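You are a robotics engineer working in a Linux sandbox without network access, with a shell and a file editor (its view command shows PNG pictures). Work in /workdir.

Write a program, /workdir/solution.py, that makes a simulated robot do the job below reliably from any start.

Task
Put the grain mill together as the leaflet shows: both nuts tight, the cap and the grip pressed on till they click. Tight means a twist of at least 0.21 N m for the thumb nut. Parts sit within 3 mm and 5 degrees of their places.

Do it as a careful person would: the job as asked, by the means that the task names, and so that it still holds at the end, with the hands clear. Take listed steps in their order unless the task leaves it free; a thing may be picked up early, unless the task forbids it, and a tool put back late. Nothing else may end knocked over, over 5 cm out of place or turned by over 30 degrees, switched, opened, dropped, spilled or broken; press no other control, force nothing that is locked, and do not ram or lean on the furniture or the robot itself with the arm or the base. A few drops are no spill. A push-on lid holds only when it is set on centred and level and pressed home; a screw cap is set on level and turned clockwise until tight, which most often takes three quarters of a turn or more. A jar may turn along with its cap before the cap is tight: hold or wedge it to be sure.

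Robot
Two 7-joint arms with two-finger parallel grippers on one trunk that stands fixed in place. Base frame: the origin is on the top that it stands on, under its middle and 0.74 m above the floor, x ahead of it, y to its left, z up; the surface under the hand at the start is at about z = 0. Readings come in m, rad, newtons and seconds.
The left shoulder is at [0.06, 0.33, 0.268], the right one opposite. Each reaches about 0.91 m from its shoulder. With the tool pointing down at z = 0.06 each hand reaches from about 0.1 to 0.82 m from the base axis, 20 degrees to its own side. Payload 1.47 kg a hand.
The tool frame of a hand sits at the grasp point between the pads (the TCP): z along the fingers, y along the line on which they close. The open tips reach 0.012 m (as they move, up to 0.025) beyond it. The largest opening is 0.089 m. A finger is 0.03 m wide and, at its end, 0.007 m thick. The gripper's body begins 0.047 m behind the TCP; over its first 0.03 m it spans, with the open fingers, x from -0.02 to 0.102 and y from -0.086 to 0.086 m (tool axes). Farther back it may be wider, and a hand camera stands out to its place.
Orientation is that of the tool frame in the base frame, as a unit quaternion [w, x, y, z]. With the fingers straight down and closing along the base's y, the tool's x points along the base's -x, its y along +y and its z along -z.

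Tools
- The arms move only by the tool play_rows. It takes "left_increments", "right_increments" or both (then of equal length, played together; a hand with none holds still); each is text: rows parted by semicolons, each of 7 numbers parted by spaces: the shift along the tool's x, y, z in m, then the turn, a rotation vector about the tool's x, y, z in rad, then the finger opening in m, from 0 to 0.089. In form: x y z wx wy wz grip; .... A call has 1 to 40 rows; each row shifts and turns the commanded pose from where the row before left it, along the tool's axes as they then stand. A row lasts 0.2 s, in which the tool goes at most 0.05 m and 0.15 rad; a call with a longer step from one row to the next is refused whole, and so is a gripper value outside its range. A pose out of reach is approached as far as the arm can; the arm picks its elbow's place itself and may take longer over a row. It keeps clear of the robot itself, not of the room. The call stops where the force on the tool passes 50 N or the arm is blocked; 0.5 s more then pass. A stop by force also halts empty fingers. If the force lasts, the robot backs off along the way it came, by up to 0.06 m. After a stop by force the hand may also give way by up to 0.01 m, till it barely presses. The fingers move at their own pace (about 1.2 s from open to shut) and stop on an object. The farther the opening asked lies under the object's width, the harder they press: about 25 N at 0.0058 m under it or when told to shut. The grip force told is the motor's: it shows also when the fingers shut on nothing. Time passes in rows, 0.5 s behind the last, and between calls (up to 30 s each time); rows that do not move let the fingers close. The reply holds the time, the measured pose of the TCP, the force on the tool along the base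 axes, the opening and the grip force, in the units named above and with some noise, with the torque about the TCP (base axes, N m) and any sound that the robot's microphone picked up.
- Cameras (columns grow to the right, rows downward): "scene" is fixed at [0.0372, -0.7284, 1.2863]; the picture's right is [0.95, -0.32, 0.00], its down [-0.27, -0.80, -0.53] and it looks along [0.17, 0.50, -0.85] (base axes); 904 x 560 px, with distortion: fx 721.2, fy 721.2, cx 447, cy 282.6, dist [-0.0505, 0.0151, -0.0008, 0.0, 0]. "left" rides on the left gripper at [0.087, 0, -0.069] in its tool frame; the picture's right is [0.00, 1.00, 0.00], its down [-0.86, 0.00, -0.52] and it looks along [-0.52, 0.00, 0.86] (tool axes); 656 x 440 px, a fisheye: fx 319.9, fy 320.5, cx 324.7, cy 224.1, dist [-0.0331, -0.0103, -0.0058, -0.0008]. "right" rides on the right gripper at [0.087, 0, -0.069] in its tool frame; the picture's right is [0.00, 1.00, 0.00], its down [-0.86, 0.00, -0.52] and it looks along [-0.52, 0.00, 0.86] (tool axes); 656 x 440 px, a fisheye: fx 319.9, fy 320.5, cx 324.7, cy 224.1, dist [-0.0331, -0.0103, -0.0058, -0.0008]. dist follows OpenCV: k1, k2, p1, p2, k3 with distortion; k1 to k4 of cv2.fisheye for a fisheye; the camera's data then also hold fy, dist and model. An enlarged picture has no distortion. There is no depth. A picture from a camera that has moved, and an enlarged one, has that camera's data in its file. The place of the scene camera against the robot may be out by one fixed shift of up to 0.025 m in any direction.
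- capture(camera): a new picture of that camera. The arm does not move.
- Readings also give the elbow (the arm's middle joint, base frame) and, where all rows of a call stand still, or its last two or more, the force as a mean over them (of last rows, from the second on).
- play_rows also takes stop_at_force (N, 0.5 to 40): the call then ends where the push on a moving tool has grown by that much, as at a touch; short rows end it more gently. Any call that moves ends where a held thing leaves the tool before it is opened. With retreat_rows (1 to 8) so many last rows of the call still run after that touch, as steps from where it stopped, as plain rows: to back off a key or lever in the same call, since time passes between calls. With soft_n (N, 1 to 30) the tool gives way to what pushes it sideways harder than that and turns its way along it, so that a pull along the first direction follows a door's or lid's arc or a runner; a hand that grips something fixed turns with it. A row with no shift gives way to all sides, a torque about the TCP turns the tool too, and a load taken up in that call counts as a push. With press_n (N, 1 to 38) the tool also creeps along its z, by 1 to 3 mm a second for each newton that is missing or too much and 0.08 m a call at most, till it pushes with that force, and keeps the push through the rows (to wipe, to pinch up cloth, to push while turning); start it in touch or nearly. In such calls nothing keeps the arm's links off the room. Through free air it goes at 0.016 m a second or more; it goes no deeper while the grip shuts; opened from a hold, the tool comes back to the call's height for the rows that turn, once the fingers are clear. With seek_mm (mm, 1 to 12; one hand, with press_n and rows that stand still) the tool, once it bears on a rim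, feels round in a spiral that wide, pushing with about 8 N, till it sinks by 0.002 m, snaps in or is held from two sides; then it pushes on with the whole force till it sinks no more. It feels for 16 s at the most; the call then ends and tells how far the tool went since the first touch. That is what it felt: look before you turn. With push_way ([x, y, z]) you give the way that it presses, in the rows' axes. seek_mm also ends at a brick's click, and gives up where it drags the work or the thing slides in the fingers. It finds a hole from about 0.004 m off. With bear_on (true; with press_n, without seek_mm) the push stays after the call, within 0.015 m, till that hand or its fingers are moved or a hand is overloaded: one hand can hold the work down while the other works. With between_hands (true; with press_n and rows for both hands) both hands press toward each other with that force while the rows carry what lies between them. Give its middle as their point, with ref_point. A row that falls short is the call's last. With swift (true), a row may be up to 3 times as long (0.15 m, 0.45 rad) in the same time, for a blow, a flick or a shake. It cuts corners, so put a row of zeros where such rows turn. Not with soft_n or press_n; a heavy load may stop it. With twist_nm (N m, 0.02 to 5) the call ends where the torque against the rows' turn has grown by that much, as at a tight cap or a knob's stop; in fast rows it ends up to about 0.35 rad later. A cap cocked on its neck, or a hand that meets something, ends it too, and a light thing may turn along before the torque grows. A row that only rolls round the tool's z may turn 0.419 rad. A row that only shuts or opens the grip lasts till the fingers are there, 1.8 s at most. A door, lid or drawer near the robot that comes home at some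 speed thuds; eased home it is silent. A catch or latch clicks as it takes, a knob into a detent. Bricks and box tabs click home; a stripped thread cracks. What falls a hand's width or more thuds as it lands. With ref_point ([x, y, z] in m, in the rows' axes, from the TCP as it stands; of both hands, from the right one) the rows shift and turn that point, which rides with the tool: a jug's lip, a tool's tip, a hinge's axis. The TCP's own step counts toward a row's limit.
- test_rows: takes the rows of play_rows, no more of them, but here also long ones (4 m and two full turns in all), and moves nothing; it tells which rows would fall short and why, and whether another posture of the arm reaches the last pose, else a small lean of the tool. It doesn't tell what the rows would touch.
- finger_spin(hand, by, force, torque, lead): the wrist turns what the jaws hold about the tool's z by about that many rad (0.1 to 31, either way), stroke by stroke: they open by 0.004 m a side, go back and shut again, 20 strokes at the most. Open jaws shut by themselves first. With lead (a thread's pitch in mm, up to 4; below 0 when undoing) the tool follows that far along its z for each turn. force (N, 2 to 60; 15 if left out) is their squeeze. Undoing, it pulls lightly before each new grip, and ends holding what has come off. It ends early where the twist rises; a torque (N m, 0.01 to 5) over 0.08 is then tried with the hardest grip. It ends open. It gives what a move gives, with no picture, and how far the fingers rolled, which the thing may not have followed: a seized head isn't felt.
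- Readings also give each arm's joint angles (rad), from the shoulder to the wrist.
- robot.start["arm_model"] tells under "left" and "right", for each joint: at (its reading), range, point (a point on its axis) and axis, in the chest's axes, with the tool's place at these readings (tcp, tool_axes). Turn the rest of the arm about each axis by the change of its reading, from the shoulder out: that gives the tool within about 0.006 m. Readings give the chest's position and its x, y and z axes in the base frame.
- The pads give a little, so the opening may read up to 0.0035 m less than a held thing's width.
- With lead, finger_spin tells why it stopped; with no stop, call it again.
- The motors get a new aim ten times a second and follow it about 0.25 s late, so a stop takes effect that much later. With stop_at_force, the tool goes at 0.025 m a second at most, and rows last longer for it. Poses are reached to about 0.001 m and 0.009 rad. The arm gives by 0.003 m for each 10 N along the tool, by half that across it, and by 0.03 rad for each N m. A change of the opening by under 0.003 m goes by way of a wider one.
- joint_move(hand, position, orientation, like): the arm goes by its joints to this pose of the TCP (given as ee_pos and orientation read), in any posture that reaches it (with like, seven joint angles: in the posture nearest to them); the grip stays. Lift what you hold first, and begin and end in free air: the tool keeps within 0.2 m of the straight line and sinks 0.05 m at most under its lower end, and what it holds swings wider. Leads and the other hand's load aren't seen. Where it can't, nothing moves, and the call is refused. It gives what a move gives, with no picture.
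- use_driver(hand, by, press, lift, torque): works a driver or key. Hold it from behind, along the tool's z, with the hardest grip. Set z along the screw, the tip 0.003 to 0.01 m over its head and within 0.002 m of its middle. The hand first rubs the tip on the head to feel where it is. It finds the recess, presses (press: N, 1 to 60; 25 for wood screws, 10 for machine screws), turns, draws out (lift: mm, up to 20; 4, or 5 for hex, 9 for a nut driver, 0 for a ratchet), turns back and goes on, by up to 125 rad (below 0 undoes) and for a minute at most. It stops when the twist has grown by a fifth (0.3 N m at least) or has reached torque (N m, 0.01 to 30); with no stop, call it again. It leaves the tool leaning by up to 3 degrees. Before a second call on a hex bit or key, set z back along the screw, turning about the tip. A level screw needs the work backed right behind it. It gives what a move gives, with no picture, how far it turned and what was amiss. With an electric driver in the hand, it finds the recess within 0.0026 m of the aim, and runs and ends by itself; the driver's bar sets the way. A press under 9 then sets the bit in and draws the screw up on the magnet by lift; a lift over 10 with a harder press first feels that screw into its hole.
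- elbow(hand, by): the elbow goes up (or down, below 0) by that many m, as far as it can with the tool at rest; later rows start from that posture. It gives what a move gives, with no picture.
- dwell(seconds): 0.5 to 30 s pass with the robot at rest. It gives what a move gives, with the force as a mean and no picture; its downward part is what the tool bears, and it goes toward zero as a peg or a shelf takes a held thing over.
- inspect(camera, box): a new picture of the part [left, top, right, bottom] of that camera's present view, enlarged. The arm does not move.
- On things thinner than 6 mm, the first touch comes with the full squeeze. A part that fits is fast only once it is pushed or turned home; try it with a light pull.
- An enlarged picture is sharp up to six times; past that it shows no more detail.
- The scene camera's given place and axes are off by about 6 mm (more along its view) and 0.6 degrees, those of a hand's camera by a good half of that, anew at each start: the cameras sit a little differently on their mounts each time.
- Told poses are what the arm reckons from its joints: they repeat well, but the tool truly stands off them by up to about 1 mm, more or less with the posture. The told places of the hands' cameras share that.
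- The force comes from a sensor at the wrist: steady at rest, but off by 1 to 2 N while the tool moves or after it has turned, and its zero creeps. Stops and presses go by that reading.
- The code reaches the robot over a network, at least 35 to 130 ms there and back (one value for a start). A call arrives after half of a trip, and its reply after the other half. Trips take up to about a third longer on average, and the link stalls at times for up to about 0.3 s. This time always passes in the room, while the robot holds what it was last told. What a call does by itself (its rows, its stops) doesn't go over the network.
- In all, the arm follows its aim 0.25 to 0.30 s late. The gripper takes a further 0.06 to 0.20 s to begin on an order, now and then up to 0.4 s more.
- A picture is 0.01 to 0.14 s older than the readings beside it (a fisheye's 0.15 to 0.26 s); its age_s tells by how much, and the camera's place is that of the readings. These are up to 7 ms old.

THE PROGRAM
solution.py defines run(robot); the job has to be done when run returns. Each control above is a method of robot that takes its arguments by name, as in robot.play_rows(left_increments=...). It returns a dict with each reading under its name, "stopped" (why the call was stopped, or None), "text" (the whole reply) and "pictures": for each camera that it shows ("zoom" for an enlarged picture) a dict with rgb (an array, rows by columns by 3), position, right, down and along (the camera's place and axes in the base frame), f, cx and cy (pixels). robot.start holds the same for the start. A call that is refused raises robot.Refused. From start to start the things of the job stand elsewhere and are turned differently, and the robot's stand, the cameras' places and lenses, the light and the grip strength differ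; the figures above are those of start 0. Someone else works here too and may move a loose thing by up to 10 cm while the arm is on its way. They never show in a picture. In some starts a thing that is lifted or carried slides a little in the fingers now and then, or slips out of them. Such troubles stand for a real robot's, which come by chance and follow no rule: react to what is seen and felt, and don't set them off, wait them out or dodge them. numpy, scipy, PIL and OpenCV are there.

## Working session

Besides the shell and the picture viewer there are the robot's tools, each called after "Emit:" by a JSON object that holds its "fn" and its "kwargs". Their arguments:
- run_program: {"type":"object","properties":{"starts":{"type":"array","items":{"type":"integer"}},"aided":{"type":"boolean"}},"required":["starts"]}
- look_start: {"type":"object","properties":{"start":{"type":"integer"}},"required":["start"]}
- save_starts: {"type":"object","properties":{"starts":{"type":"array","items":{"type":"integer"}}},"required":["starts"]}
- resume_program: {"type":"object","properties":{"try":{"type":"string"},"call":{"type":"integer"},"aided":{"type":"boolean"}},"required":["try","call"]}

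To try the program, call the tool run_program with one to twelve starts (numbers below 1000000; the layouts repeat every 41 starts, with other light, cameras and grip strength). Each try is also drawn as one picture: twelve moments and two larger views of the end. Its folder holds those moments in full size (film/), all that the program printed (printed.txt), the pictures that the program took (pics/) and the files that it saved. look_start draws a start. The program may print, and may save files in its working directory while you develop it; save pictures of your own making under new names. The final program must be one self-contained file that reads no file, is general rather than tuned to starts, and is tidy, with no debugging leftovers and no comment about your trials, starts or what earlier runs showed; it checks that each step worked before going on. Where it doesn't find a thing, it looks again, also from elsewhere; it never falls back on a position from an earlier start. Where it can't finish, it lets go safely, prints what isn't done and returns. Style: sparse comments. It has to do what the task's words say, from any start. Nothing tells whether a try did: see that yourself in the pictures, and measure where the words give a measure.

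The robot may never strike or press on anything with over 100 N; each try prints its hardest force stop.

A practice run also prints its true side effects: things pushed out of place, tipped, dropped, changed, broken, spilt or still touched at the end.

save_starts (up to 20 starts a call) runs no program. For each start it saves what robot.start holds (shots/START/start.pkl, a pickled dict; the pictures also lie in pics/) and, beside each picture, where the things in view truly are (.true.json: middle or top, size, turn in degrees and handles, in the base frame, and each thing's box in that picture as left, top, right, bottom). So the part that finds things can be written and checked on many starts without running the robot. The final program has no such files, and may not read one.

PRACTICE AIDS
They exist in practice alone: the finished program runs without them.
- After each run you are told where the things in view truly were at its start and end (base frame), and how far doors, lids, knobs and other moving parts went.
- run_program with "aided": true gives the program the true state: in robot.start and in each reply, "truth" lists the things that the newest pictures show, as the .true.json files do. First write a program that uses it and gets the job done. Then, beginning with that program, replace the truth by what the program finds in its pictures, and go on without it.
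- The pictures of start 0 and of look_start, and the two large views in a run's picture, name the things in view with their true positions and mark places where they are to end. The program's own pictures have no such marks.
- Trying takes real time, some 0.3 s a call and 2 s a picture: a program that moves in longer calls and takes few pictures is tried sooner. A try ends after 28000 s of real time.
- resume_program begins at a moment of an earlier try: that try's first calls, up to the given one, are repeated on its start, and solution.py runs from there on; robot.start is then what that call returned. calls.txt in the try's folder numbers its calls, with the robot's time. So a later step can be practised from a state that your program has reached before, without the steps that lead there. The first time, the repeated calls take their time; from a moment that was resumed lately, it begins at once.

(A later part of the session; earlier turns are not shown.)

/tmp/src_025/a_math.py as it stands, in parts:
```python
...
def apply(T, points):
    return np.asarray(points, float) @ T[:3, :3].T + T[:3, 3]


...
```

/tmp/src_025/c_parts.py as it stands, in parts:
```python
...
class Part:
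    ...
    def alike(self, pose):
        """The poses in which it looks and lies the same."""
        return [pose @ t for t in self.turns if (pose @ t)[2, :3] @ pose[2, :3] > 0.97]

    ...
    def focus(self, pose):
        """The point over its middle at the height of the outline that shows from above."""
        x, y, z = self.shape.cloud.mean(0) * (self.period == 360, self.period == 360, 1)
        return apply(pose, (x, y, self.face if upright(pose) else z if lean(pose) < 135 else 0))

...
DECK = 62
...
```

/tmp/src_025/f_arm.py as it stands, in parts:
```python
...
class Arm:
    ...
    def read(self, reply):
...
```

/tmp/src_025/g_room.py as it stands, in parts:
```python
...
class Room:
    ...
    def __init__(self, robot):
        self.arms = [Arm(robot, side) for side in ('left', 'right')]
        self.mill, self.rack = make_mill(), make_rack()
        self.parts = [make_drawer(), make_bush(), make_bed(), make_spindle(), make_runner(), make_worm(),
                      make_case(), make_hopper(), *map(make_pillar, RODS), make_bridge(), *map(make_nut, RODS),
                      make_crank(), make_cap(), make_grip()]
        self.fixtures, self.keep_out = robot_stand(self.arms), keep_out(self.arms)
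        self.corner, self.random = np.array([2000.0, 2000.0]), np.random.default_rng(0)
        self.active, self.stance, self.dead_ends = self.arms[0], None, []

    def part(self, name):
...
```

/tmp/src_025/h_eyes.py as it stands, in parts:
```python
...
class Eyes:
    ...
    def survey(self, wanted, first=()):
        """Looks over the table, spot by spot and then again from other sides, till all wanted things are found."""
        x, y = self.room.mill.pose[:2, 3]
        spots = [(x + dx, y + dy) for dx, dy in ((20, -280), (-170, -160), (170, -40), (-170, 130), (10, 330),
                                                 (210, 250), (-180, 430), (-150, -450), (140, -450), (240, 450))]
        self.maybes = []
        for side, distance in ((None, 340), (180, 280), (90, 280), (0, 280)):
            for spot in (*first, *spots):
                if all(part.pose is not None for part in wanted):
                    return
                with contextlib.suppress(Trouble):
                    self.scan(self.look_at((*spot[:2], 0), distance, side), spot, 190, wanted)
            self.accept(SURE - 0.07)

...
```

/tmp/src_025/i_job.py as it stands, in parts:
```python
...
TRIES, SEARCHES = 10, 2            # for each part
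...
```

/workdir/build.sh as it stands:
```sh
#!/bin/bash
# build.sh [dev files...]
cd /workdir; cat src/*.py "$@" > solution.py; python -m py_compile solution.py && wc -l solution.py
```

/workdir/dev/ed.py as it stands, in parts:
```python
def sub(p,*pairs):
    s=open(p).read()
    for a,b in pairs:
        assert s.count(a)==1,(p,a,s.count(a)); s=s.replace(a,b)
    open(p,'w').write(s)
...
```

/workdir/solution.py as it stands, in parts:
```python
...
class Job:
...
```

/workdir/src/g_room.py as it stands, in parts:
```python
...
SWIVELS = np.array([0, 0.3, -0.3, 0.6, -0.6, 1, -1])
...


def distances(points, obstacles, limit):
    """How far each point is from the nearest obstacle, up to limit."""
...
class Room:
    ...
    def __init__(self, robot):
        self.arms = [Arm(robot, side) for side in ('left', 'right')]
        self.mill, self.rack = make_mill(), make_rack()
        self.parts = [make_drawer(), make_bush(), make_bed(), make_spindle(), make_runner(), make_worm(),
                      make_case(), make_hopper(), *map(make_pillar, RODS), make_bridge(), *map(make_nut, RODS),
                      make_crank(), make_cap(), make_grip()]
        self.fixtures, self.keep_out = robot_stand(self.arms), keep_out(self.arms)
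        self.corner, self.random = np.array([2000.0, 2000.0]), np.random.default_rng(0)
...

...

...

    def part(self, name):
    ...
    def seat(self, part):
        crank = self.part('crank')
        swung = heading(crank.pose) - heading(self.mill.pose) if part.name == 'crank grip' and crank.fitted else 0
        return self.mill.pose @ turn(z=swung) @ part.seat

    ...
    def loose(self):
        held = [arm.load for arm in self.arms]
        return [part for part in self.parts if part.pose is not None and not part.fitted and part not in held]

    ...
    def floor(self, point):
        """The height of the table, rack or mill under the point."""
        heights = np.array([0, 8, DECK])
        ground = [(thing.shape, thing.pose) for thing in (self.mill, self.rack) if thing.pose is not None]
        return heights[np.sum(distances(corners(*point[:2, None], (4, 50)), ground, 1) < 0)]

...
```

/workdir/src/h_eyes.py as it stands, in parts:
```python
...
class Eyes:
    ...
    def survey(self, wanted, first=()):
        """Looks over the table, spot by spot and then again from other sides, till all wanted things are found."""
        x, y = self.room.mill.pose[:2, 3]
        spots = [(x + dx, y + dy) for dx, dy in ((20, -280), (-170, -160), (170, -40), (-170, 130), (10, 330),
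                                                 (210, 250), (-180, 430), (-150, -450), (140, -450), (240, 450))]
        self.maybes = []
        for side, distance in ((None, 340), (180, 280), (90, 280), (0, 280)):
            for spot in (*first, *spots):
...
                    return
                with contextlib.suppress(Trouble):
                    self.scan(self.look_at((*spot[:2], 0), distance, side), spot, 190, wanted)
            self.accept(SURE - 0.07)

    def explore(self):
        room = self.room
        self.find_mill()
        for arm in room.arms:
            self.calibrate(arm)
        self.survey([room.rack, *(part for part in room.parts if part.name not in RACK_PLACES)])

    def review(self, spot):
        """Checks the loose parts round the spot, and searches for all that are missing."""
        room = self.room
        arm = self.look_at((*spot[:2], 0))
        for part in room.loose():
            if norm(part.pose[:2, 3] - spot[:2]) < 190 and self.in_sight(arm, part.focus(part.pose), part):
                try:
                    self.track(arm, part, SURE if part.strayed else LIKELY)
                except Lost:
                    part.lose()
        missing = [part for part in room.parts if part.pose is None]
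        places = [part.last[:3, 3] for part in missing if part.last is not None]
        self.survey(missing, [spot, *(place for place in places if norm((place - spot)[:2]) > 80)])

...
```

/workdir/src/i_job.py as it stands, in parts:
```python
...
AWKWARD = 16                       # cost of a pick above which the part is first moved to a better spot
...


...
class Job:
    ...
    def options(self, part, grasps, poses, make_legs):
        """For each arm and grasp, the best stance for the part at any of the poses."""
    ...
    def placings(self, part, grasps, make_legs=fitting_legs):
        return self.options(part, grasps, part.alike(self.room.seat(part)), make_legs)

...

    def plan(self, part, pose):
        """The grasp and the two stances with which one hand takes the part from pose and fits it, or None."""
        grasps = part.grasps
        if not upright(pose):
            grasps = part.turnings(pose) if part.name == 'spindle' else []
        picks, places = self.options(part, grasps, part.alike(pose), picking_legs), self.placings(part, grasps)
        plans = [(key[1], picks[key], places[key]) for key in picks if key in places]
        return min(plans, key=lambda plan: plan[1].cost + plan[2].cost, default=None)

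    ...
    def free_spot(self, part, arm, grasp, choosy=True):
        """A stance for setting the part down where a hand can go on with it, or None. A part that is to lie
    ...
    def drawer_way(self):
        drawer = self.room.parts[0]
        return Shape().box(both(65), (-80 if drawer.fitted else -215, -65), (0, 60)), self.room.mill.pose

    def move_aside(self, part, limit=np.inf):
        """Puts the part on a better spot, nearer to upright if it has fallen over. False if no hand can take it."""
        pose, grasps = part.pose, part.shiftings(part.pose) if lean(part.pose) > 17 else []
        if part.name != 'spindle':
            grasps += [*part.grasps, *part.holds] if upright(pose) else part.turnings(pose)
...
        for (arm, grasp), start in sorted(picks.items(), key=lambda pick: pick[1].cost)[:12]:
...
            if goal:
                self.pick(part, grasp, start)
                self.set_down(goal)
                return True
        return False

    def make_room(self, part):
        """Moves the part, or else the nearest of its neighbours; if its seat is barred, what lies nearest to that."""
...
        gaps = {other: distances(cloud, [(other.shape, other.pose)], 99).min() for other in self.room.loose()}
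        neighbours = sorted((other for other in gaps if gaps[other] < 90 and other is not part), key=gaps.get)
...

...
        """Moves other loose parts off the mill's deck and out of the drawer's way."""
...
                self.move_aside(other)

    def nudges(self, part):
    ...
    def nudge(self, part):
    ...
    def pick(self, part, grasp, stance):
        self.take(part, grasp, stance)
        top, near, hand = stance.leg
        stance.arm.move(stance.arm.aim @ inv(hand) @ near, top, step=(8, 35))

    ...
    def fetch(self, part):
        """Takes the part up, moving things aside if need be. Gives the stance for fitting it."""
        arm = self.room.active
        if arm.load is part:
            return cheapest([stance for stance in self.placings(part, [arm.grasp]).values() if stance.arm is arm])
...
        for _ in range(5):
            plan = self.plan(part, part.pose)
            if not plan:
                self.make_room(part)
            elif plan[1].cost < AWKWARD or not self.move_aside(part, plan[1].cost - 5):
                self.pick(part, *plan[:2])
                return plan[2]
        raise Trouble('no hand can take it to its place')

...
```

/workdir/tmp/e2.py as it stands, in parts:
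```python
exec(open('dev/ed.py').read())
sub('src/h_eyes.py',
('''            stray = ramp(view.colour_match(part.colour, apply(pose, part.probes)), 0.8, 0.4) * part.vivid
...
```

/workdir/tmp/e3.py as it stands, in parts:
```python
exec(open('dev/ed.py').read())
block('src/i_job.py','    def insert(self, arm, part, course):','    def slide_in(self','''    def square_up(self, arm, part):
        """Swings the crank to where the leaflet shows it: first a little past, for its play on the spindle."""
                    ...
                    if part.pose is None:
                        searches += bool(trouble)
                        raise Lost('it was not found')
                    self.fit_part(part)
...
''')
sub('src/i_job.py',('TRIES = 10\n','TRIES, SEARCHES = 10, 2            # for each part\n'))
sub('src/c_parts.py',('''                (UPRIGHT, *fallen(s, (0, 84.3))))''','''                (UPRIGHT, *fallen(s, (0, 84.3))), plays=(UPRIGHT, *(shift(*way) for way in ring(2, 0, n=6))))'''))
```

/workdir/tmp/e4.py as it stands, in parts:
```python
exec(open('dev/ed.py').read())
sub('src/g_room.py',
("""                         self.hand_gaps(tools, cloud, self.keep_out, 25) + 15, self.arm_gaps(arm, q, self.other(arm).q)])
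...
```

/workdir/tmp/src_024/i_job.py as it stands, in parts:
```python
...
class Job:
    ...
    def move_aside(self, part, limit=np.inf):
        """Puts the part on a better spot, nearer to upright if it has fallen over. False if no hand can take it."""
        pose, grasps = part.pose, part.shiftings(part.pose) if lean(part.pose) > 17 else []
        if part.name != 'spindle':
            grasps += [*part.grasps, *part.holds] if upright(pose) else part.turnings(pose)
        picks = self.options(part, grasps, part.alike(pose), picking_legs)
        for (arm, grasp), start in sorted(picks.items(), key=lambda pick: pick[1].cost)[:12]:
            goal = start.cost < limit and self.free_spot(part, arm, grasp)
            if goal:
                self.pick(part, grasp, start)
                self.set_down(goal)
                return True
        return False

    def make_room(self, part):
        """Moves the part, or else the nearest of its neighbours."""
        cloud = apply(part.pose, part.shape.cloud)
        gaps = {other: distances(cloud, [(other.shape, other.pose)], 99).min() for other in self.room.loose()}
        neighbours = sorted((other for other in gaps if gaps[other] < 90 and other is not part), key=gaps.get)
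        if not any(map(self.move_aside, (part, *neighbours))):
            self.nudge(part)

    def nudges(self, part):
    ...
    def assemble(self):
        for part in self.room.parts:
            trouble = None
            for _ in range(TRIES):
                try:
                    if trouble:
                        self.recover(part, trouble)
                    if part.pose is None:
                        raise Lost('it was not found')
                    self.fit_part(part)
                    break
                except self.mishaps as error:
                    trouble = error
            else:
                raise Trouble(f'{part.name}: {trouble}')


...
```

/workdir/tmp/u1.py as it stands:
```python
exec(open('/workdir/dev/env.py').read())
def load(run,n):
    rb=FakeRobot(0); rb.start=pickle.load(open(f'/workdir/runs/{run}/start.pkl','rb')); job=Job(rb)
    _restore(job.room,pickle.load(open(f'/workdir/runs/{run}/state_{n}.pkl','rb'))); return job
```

```bash
cd /workdir && grep -a -v 'PLAN\|play\|swing\|examine\|judge' runs/025_start96/log.txt | cut -c1-200 | head -70; grep -a 'TROUBLE\|=====\|PLAN\|track' runs/025_start97/log.txt | tail -40 | cut -c1-200
```

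```text
[0 0s] room (355.97 -13.31 0.00 h-90.0 l0.0) [778.97 577.69] (580.97 -248.31 0.00 h0.0 l59.0)
[15 23s] align left 7 [ 2.71  1.91 -6.82] [-0.02 -0.03 -0.01] (357.97 -14.82 -0.02 h-90.0 l0.0)
[31 46s] align right 7 [-3.3   0.99  1.7 ] [ 0.05  0.06 -0.13] (358.16 -15.55 0.31 h-89.8 l0.1)
[55 69s] VERIFY spindle cap 0.40 (386.48 -258.05 0.00 h0.1 l0.0) TRUE off [209. -51.  -1.] tilt 0
[91 111s] VERIFY bearing bush 0.88 (321.60 272.99 -0.08 h1.5 l0.0) TRUE off [-0. -0. -1.] tilt 0
[94 113s] ===== meal drawer
[97 132s] track thumb nut (193.37 -63.81 0.35 h100.3 l0.0) TRUE off [-1.  0. -1.] tilt 0
[99 134s] track thumb nut (193.79 -64.36 0.60 h101.7 l0.0) TRUE off [-0. -0. -0.] tilt 0
[103 145s]   . joint_move {'hand': 'left'} heard: thud | stopped (left hand): the held thing left the tool; the commanded pose is now the measured one
[103 145s] LOSE thumb nut
[108 150s] track stone case (309.42 389.12 0.17 h159.9 l0.1) TRUE off [-1.  0.  0.] tilt 0
[109 150s] track grain hopper (597.70 312.54 0.02 h0.3 l0.0) TRUE off [-0. -0.  0.] tilt 0
[112 152s] identify thumb nut 0.02 (210.17 -72.53 13.82 h-44.8 l90.0)
[113 152s] identify thumb nut 0.42 (330.16 264.15 13.81 h-51.8 l90.0)
[116 160s] identify thumb nut 0.50 (339.14 -33.82 62.03 h0.0 l0.0)
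[117 160s] identify thumb nut 0.48 (339.18 -33.75 61.98 h-0.0 l0.0)
[118 160s] identify thumb nut 0.47 (339.06 -33.79 62.05 h0.1 l0.0)
[119 160s] identify thumb nut 0.05 (187.60 -66.46 13.83 h-176.8 l90.0)
[120 160s] identify thumb nut 0.36 (349.38 -26.18 75.85 h-141.1 l90.0)
[121 160s] identify thumb nut 0.11 (353.24 -97.03 75.82 h-92.3 l90.0)
[129 186s]   triang thumb nut (340.10 -33.50 62.08 h8.1 l0.0) 0.58 (339.41 -32.95 62.00 h5.0 l5.1)
[129 186s]   triang thumb nut (340.11 -33.50 62.05 h7.9 l0.0) 0.58 (339.62 -31.54 61.95 h7.4 l10.9)
[129 186s]   triang thumb nut (338.50 -27.61 75.82 h119.5 l90.0) 0.44 (337.09 -24.07 66.95 h-75.4 l72.0)
[129 186s]   triang thumb nut (339.22 -31.55 76.15 h-179.9 l180.0) 0.64 (341.64 -34.44 82.74 h-177.8 l168.2)
[129 186s] VERIFY thumb nut 0.64 (341.64 -34.44 82.74 h-177.8 l168.2) TRUE off [-1. -1.  4.] tilt 168
[129 186s] ===== meal drawer
[134 223s] track meal drawer (588.67 136.30 0.78 h43.5 l0.1) TRUE off [-0. -0. -0.] tilt 0
[136 226s] track meal drawer (588.80 136.10 0.68 h43.6 l0.1) TRUE off [-0. -0. -0.] tilt 0
[142 238s] sight_mill 0.00 [ 0. -0.  0.] [ 0. -0. -0.]
[143 238s] sight_load 0.66 [-0.62  0.04  5.2 ] [-0.09  2.19  0.03] w 80.7
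[145 241s] sight_load 0.68 [-0.79  0.04  5.24] [-0.04  2.11  0.04] w 80.7
[164 280s] sight_fitted meal drawer 0.74 [-0.01 -2.67  8.1 ] [-0.28 -0.04 -0.05]
[164 280s] ===== bearing bush
[167 312s] track stone case (309.94 388.91 0.21 h159.9 l0.2) TRUE off [ 0. -0.  0.] tilt 0
[169 315s] track stone case (309.97 389.30 0.23 h159.9 l0.2) TRUE off [0. 0. 0.] tilt 0
[172 323s] LOSE stone case
[176 327s] track bearing bush (321.57 272.67 0.01 h0.8 l0.0) TRUE off [-0. -0. -0.] tilt 0
[179 328s] identify stone case 0.66 (310.03 373.58 0.01 h175.8 l0.1)
[180 328s] identify stone case 0.26 (311.58 378.54 0.45 h171.9 l0.2)
[186 344s]   triang stone case (310.03 374.30 -0.32 h175.8 l0.1) 0.76 (310.05 374.42 -0.08 h175.8 l0.1)
[186 344s] VERIFY stone case 0.76 (310.05 374.42 -0.08 h175.8 l0.1) TRUE off [ 0.  0. -0.] tilt 0
[186 344s] ===== bearing bush
[189 377s] track stone case (309.81 374.32 0.15 h-4.0 l0.2) TRUE off [-0.  0.  0.] tilt 0
[191 379s] track stone case (309.57 374.68 0.23 h-4.2 l0.2) TRUE off [-0.  1.  0.] tilt 0
[197 389s] sight_load 0.69 [-0.4  -0.09  0.9 ] [-0.06  0.76  0.08] w 75.2
[206 434s] track stone case (410.95 408.19 0.11 h40.1 l0.2) TRUE off [-0.  0.  0.] tilt 0
[208 436s] track stone case (410.59 408.19 0.05 h40.1 l0.0) TRUE off [-0.  0.  0.] tilt 0
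[213 444s] sight_load 0.81 [-0.31  0.08  0.2 ] [-0.07  0.48 -0.09] w 75.9
[221 457s] track stone case (411.19 406.82 0.06 h40.0 l0.1) TRUE off [-1. -0.  0.] tilt 0
[223 490s] track stone case (410.68 408.21 0.13 h40.0 l0.1) TRUE off [-1.  1.  0.] tilt 0
[226 498s] LOSE stone case
[231 503s] track bearing bush (321.30 272.71 0.01 h2.9 l0.1) TRUE off [-1. -0. -0.] tilt 0
[234 505s] identify stone case 0.69 (427.29 385.63 0.19 h40.3 l0.1)
[235 505s] identify stone case 0.15 (420.65 402.18 0.08 h-154.6 l0.1)
[241 520s]   triang stone case (427.24 385.85 0.14 h40.3 l0.2) 0.76 (427.13 385.77 -0.08 h40.3 l0.1)
[241 520s] VERIFY stone case 0.76 (427.13 385.77 -0.08 h40.3 l0.1) TRUE off [ 0. -0. -0.] tilt 0
[241 520s] ===== bearing bush
[244 554s] track stone case (427.05 385.98 0.12 h40.4 l0.1) TRUE off [ 0. -0.  0.] tilt 0
[246 557s] track stone case (427.15 386.07 0.12 h40.5 l0.2) TRUE off [0. 0. 0.] tilt 0
[252 566s] sight_load 0.36 [ 1.33  0.14 25.26] [-0.15 -2.94 -1.08] w 74.4
[259 586s] track stone case (408.26 407.94 0.05 h42.7 l0.1) TRUE off [0. 1. 0.] tilt 0
[261 620s] track stone case (407.77 407.55 0.06 h42.7 l0.1) TRUE off [-0.  1.  0.] tilt 0
[266 628s] sight_load 0.70 [ 0.48 -0.04  0.16] [-0.06 -0.26  0.34] w 75.2
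[274 642s] track stone case (410.18 408.08 0.04 h40.4 l0.1) TRUE off [0. 0. 0.] tilt 0
[276 675s] track stone case (409.75 408.16 0.10 h40.5 l0.1) TRUE off [-0.  0.  0.] tilt 0
[281 684s] sight_load 0.69 [-0.12 -0.14 -0.18] [-0.2  -0.28  0.26] w 75.2
[289 698s] track stone case (411.19 408.16 0.14 h40.2 l0.1) TRUE off [0. 0. 0.] tilt 0
[291 731s] track stone case (410.28 408.38 0.09 h40.1 l0.1) TRUE off [-1.  0.  0.] tilt 0
[296 740s] sight_load 0.69 [-0.3  -0.05  0.41] [ 0.07  0.02 -0.07] w 75.2
[298 744s] LOSE stone case
[559 966s] track thumb nut (427.68 87.70 1.54 h45.3 l0.0) TRUE off [ 1. -0.  1.] tilt 0
[571 994s] PLAN thumb nut ('left', 28, 0, 0, 5, -150, 135)
[574 1001s] track thumb nut (375.97 547.05 0.19 h-152.1 l0.0) TRUE off [ 1.  0. -1.] tilt 0
[576 1003s] track thumb nut (376.39 547.88 0.57 h-149.6 l0.0) TRUE off [ 1.  1. -0.] tilt 0
[668 1161s] ===== crank
[668 1161s] PLAN crank ('left', 22, 0, 0, 1, 100, 90)
[671 1165s] track crank (479.10 444.60 3.41 h-80.8 l14.0) TRUE off [-0.  1.  0.] tilt 14
[673 1168s] track crank (479.54 444.59 3.32 h-80.7 l14.0) TRUE off [0. 1. 0.] tilt 14
[691 1195s] ===== spindle cap
[691 1195s] PLAN spindle cap ('left', 22, 0, 9, 1, -177, 90)
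[694 1202s] track spindle cap (106.40 -64.00 0.29 h-172.1 l0.0) TRUE off [ 0. -1. -0.] tilt 0
[694 1202s] TROUBLE spindle cap Trouble('the hand cannot get at it') ['fetch', 'pick', 'take']
[696 1205s] ===== spindle cap
[696 1205s] PLAN spindle cap ('left', 22, 0, 10, 1, 98, 90)
[699 1208s] track spindle cap (106.00 -64.59 0.43 h92.8 l0.0) TRUE off [-0. -2. -0.] tilt 0
[699 1208s] TROUBLE spindle cap Trouble('the hand cannot get at it') ['fetch', 'pick', 'take']
[701 1211s] ===== spindle cap
[701 1211s] PLAN spindle cap ('right', 22, 0, 12, 1, -177, -90)
[707 1222s] track spindle cap (106.25 -63.34 0.54 h-170.3 l0.0) TRUE off [ 0. -0. -0.] tilt 0
[707 1222s] TROUBLE spindle cap Trouble('the hand cannot get at it') ['fetch', 'pick', 'take']
[709 1224s] ===== spindle cap
[709 1224s] PLAN spindle cap ('right', 22, 0, 13, 1, 100, -90)
[712 1228s] track spindle cap (106.10 -62.93 0.69 h92.9 l0.0) TRUE off [0. 0. 0.] tilt 0
[712 1228s] TROUBLE spindle cap Trouble('the hand cannot get at it') ['fetch', 'pick', 'take']
[714 1230s] ===== spindle cap
[714 1230s] PLAN spindle cap ('left', 22, 0, 17, 1, -177, 90)
[714 1230s] PLAN spindle cap ('left', 22, 0, 1, 1, -165, 90)
[720 1255s] track spindle cap (107.29 -62.49 0.73 h7.7 l0.0) TRUE off [1. 1. 0.] tilt 0
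[722 1257s] track spindle cap (105.61 -63.66 0.58 h1.9 l0.0) TRUE off [-0. -1. -0.] tilt 0
[734 1285s] PLAN spindle cap ('left', 22, 0, 1, 1, -165, 90)
[737 1289s] track spindle cap (375.37 442.40 0.22 h-170.9 l0.0) TRUE off [ 0.  0. -0.] tilt 0
[739 1292s] track spindle cap (375.61 442.77 0.00 h-168.7 l0.0) TRUE off [ 1.  1. -1.] tilt 0
[778 1386s] ===== crank grip
[778 1386s] PLAN crank grip None
[778 1386s] PLAN crank grip ('right', 28, 0, 1, 0, 175, -121)
[782 1403s] track crank grip (155.62 -253.54 0.01 h-151.9 l0.1) TRUE off [-1.  0. -0.] tilt 0
[784 1406s] track crank grip (156.21 -254.48 0.13 h-151.9 l0.1) TRUE off [-1. -0. -0.] tilt 0
[796 1431s] PLAN crank grip ('right', 28, 0, 1, 0, 175, -121)
[799 1434s] track crank grip (409.90 -397.16 0.01 h176.3 l0.0) TRUE off [-1. -0. -0.] tilt 0
[801 1436s] track crank grip (410.52 -397.08 0.01 h176.0 l0.0) TRUE off [-0. -0. -0.] tilt 0
```

```bash
cd /workdir && cp -r src /tmp/src_025 && cat > tmp/e1.py <<'EOF'
exec(open('dev/ed.py').read())
sub('src/i_job.py',
("TRIES, SEARCHES = 10, 2            # for each part\n", "TRIES = 16                         # for each part\n"),
("""        picks = self.options(part, grasps, part.alike(pose), picking_legs)
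        for (arm, grasp), start in sorted(picks.items(), key=lambda pick: pick[1].cost)[:12]:
            goal = start.cost < limit and self.free_spot(part, arm, grasp)
""", """        picks, choosy = self.options(part, grasps, part.alike(pose), picking_legs), not self.barred(part)
        for (arm, grasp), start in sorted(picks.items(), key=lambda pick: pick[1].cost)[:12]:
            goal = start.cost < limit and self.free_spot(part, arm, grasp, choosy)
"""),
("""    def plan(self, part, pose):
""", """    def barred(self, part):
        return not self.placings(part, part.grasps)

    def plan(self, part, pose):
"""),
("""        \"\"\"Moves the part, or else the nearest of its neighbours.\"\"\"
        cloud = apply(part.pose, part.shape.cloud)
        gaps = {other: distances(cloud, [(other.shape, other.pose)], 99).min() for other in self.room.loose()}
        neighbours = sorted((other for other in gaps if gaps[other] < 90 and other is not part), key=gaps.get)
        if not any(map(self.move_aside, (part, *neighbours))):
            self.nudge(part)
""", """        \"\"\"Moves the part, or else the nearest of its neighbours; if its seat is barred, what lies nearest to that.\"\"\"
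        barred = self.barred(part)
        cloud = apply(self.room.seat(part) if barred else part.pose, part.shape.cloud)
        gaps = {other: distances(cloud, [(other.shape, other.pose)], 99).min() for other in self.room.loose()}
        neighbours = sorted((other for other in gaps if gaps[other] < 90 and other is not part), key=gaps.get)
        movable = neighbours if barred and neighbours else [part, *neighbours]
        if not any(map(self.move_aside, movable)):
            self.nudge(movable[0])

    def clear_mill(self, part):
        \"\"\"Moves other loose parts off the mill's deck and out of the drawer's way.\"\"\"
        for other in self.room.loose():
            in_the_way = distances(apply(other.pose, other.shape.cloud), [self.drawer_way()], 1).min() < 0
            if other is not part and (in_the_way or self.room.floor(other.focus(other.pose)) == DECK):
                self.move_aside(other)
"""),
("""            for part in room.loose():
                in_the_way = distances(apply(part.pose, part.shape.cloud), [self.drawer_way()], 1).min() < 0
                if in_the_way and part is not drawer:
                    self.move_aside(part)
""", ""),
("""        for _ in range(5):
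            plan = self.plan(part, part.pose)
""", """        self.clear_mill(part)
        for _ in range(5):
            plan = self.plan(part, part.pose)
"""),
("""        for part in self.room.parts:
            trouble, tries, searches = None, 0, 0
            while not part.fitted:
                if tries == TRIES or searches == SEARCHES:
""", """        room = self.room
        for part in room.parts:
            trouble, tries, room.begun = None, 0, room.clock()
            while not part.fitted:
                if tries == TRIES or room.overdue():
"""),
("""                        searches += bool(trouble)
""", ""))
sub('src/g_room.py',
("CRUISE = 275  # height of the tool between two places\n", "CRUISE = 275     # height of the tool between two places\nPATIENCE = 1200  # seconds after which a part is given up\n"),
("""        self.active, self.stance, self.dead_ends = self.arms[0], None, []
""", """        self.active, self.stance, self.dead_ends, self.begun = self.arms[0], None, [], self.clock()

    def clock(self):
        return max(arm.reply['clock'] for arm in self.arms)

    def overdue(self):
        return self.clock() > self.begun + PATIENCE
"""))
sub('src/h_eyes.py',
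("if all(part.pose is not None for part in wanted):", "if all(part.pose is not None for part in wanted) or self.room.overdue():"))
EOF
python tmp/e1.py && ./build.sh && grep -n "def make_rack" -A14 src/c_parts.py; grep -n "def make_mill" -A22 src/c_parts.py; cat dev/env.py | head -40
```

```text
2129 solution.py
225:def make_rack():
226-    s = Shape().frame(both(119.2), both(84.5), 8, 16).box(both(119.2), both(84.5), (0, 8))
227-    s.frame((27.4, 42.5), (-70.8, -48), 26, 3).box((27, 43), (-71, -48), (8, 26))
228-    for x, y, r, top in ((-40.5, -59.3, 3, 24), (0, 0, 3.5, 24), (75, 0, 3.5, 24), (-85, 0, 11, 34)):
229-        s.drum(r, 8, top, x, y, n=0)
230-    for x in both(45):
231-        s.box((x - 5, x + 5), (41, 79), (8, 20))
232-    return Part('rack', s, 8, 'wood', sheet(both(110), (-76, 30), 8, 8), 360,
233-                mark=('green', sheet(both(60), (54, 66), 31, 4)))
234-
235-
236-def make_drawer():
237-    s = Shape().frame(both(40), both(57.7), 36.3, 12).frame(both(35.7), both(53.1), 36.3, 10)
238-    s.frame(both(40), both(57.6), 0).box(both(40), both(57.6), (0, 36.3))
239-    s.frame(both(3.9), (-83.6, -57.7), 33.6, 4).box(both(3.9), (-83.6, -57), (13, 33.6))
213:def make_mill():
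214-    s = Shape().frame(both(94.8), both(65), DECK - 0.3, 16).box(both(95), both(65), (0, DECK - 0.3))
215-    s.circle(8.15, DECK).box(both(95), (-100, -65), (0, 8)).line((-42, -65, 48), (42, -65, 48))
216-    for side in both(1):
217-        s.drum(3.9, DECK, 187, 72 * side, n=12).circle(3.1, 188, 72 * side, n=16)
218-        s.circle(3.15, DECK, 22 * side, -23.4, 12)
219-        s.box(both(11), sorted((26.5 * side, 30 * side)), (DECK, DECK + 5))
220-        s.box(sorted((95 * side, 117 * side)), both(11), (0, 4))
221-        s.line((42 * side, -65, 8), (42 * side, -65, 48), 5)
222-    return Part('mill', s, DECK, 'wood', sheet(both(88), both(58), DECK, 8), 360)
223-
224-
225-def make_rack():
226-    s = Shape().frame(both(119.2), both(84.5), 8, 16).box(both(119.2), both(84.5), (0, 8))
227-    s.frame((27.4, 42.5), (-70.8, -48), 26, 3).box((27, 43), (-71, -48), (8, 26))
228-    for x, y, r, top in ((-40.5, -59.3, 3, 24), (0, 0, 3.5, 24), (75, 0, 3.5, 24), (-85, 0, 11, 34)):
229-        s.drum(r, 8, top, x, y, n=0)
230-    for x in both(45):
231-        s.box((x - 5, x + 5), (41, 79), (8, 20))
232-    return Part('rack', s, 8, 'wood', sheet(both(110), (-76, 30), 8, 8), 360,
233-                mark=('green', sheet(both(60), (54, 66), 31, 4)))
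234-
235-
import glob, pickle, sys, os, json
for _f in sorted(glob.glob('/workdir/src/*.py')): exec(compile(open(_f).read(),_f,'exec'))
np.set_printoptions(precision=2,suppress=True,linewidth=200)
sys.path.insert(0,'/workdir/tmp'); from tr import truth
class FakeRobot:
    class Refused(Exception): pass
    def __init__(s,n): s.start=pickle.load(open(f'/workdir/shots/{n}/start.pkl','rb'))
exec(open('/workdir/dev/hooks.py').read())
class Rec:
    """A recorded run: rec.view(n) restores the room's state at picture n."""
    def __init__(s,d):
        s.d=d=glob.glob(f'/workdir/runs/{d}')[0]; s.v={}
        f=open(d+'/views.pkl','rb')
        while True:
            try: r=pickle.load(f); s.v[r['n']]=r
            except Exception: break
        rb=FakeRobot(0); rb.start=pickle.load(open(d+'/start.pkl','rb')); s.room=Room(rb); s.eyes=Eyes(s.room)
    def view(s,n):
        r=s.v[n]; _restore(s.room,r['state']); a=s.room.arms[r['side']=='right']
        v=View(dict(r['lens'],rgb=cv2.imdecode(np.frombuffer(r['png'],np.uint8),1)[:,:,::-1]),a); v.n=n; return v
def draw(v,*items,label=''):
    im=v.lens['rgb'][:,:,::-1].copy()
    for (shape,pose,*b),c in zip(items,itertools.cycle([(0,255,0),(255,0,255),(255,255,0)])):
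        for p in v.pixels(apply(pose,v.edges(shape,pose,*b)[0])): cv2.circle(im,tuple((p*16).astype(int).tolist()),20,c,-1,cv2.LINE_AA,4)
    cv2.putText(im,f'{v.n} {label}',(4,22),0,0.8,(0,255,255),2); return im
def sheet_of(ims,cols=4,size=400,out='/workdir/tmp/a.png'):
    ims=[cv2.resize(i,None,fx=size/max(i.shape),fy=size/max(i.shape),interpolation=cv2.INTER_AREA) for i in ims]
    H=max(i.shape[0] for i in ims); ims=[np.pad(i,((0,H-i.shape[0]),(0,size-i.shape[1]),(0,0))) for i in ims]
    while len(ims)%cols: ims.append(ims[0]*0)
    cv2.imwrite(out,np.vstack([np.hstack(ims[i:i+cols]) for i in range(0,len(ims),cols)]))
def true_job(s):
    rb=FakeRobot(s); job=Job(rb); room=job.room; job.eyes.find_mill(); T=truth(s); room.mill.pose=shift(2,1)@room.mill.pose
    for a in room.arms: a.base=room.mill.pose
    br=[t for t in T if t['name']=='bridge bar'][0]
    job.eyes.settle(room.rack,shift(br['centre'][0]*1000,br['centre'][1]*1000)@turn(z=br['yaw'])@shift(0,-60))
    for t in T:
        p=[p for p in room.parts if p.name==t['name'] and p.pose is None]
        if p:
            p=p[0]; P=turn(z=t['yaw'])@turn(y=t['tilt']); c=np.multiply(t['centre'],1000)-apply(P,p.shape.middle); p.pose=shift(*c[:2],-apply(P,p.shape.hull)[:,2].min())@P
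    return job
```

```bash
cd /workdir && cat > tmp/w1.py <<'EOF'
exec(open('tmp/u1.py').read())
job=load('025_start96',164); room=job.room
def pick(part,grasp,st): print('  pick',part.name,st.arm.side,round(st.cost,1),grasp.width,_p(st.leg[-1]))
job.pick=pick; job.set_down=lambda g: print('  set_down',_p(g.leg[-1]),round(g.cost,1)); job.nudge=lambda p: print('nudge',p.name)
t=time.time(); print(job.barred(room.parts[1]),time.time()-t)
job.clear_mill(room.parts[1]); print(time.time()-t)
job.make_room(room.parts[1]); print(time.time()-t)
for p in room.parts:
    t=time.time(); print(p.name, job.barred(p), round(time.time()-t,1))
EOF
timeout 500 python tmp/w1.py
```

```text
True 0.12386631965637207
  pick thumb nut right 9.7 27.6581449073711 (354.41 -35.74 96.30 h10.1 l124.8)
  set_down (518.94 -384.65 28.64 h100.0 l135.0) 6.6
10.839244365692139
  pick thumb nut right 9.7 27.6581449073711 (354.41 -35.74 96.30 h10.1 l124.8)
  set_down (518.94 -384.65 28.64 h100.0 l135.0) 6.6
19.70990014076233
meal drawer False 3.7
bearing bush True 0.1
bed stone False 0.4
spindle False 0.3
runner stone False 0.5
feed worm False 0.3
stone case False 0.2
grain hopper False 0.9
pillar False 2.3
pillar False 2.5
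bridge bar False 0.2
thumb nut False 1.2
thumb nut False 1.4
crank False 0.2
spindle cap False 0.4
crank grip False 0.4
```

```bash
cd /workdir && ./build.sh && awk 'length>120' solution.py | head; grep -n "SEARCHES\|searches\|open(\|print(" solution.py; python -m pyflakes solution.py 2>&1 | head; python - <<'EOF'
import pickle, solution
class R:
    class Refused(Exception): pass
    start=pickle.load(open('/workdir/shots/0/start.pkl','rb'))
j=solution.Job(R); print(j.room.clock(), j.room.overdue())
EOF
```

```text
2129 solution.py
1547:        """Checks the loose parts round the spot, and searches for all that are missing."""
2125:        print(f'Stopped ({trouble}). Not fitted:', ', '.join(part.name for part in room.parts if not part.fitted))
python3.13: No module named pyflakes
0.0 False
```

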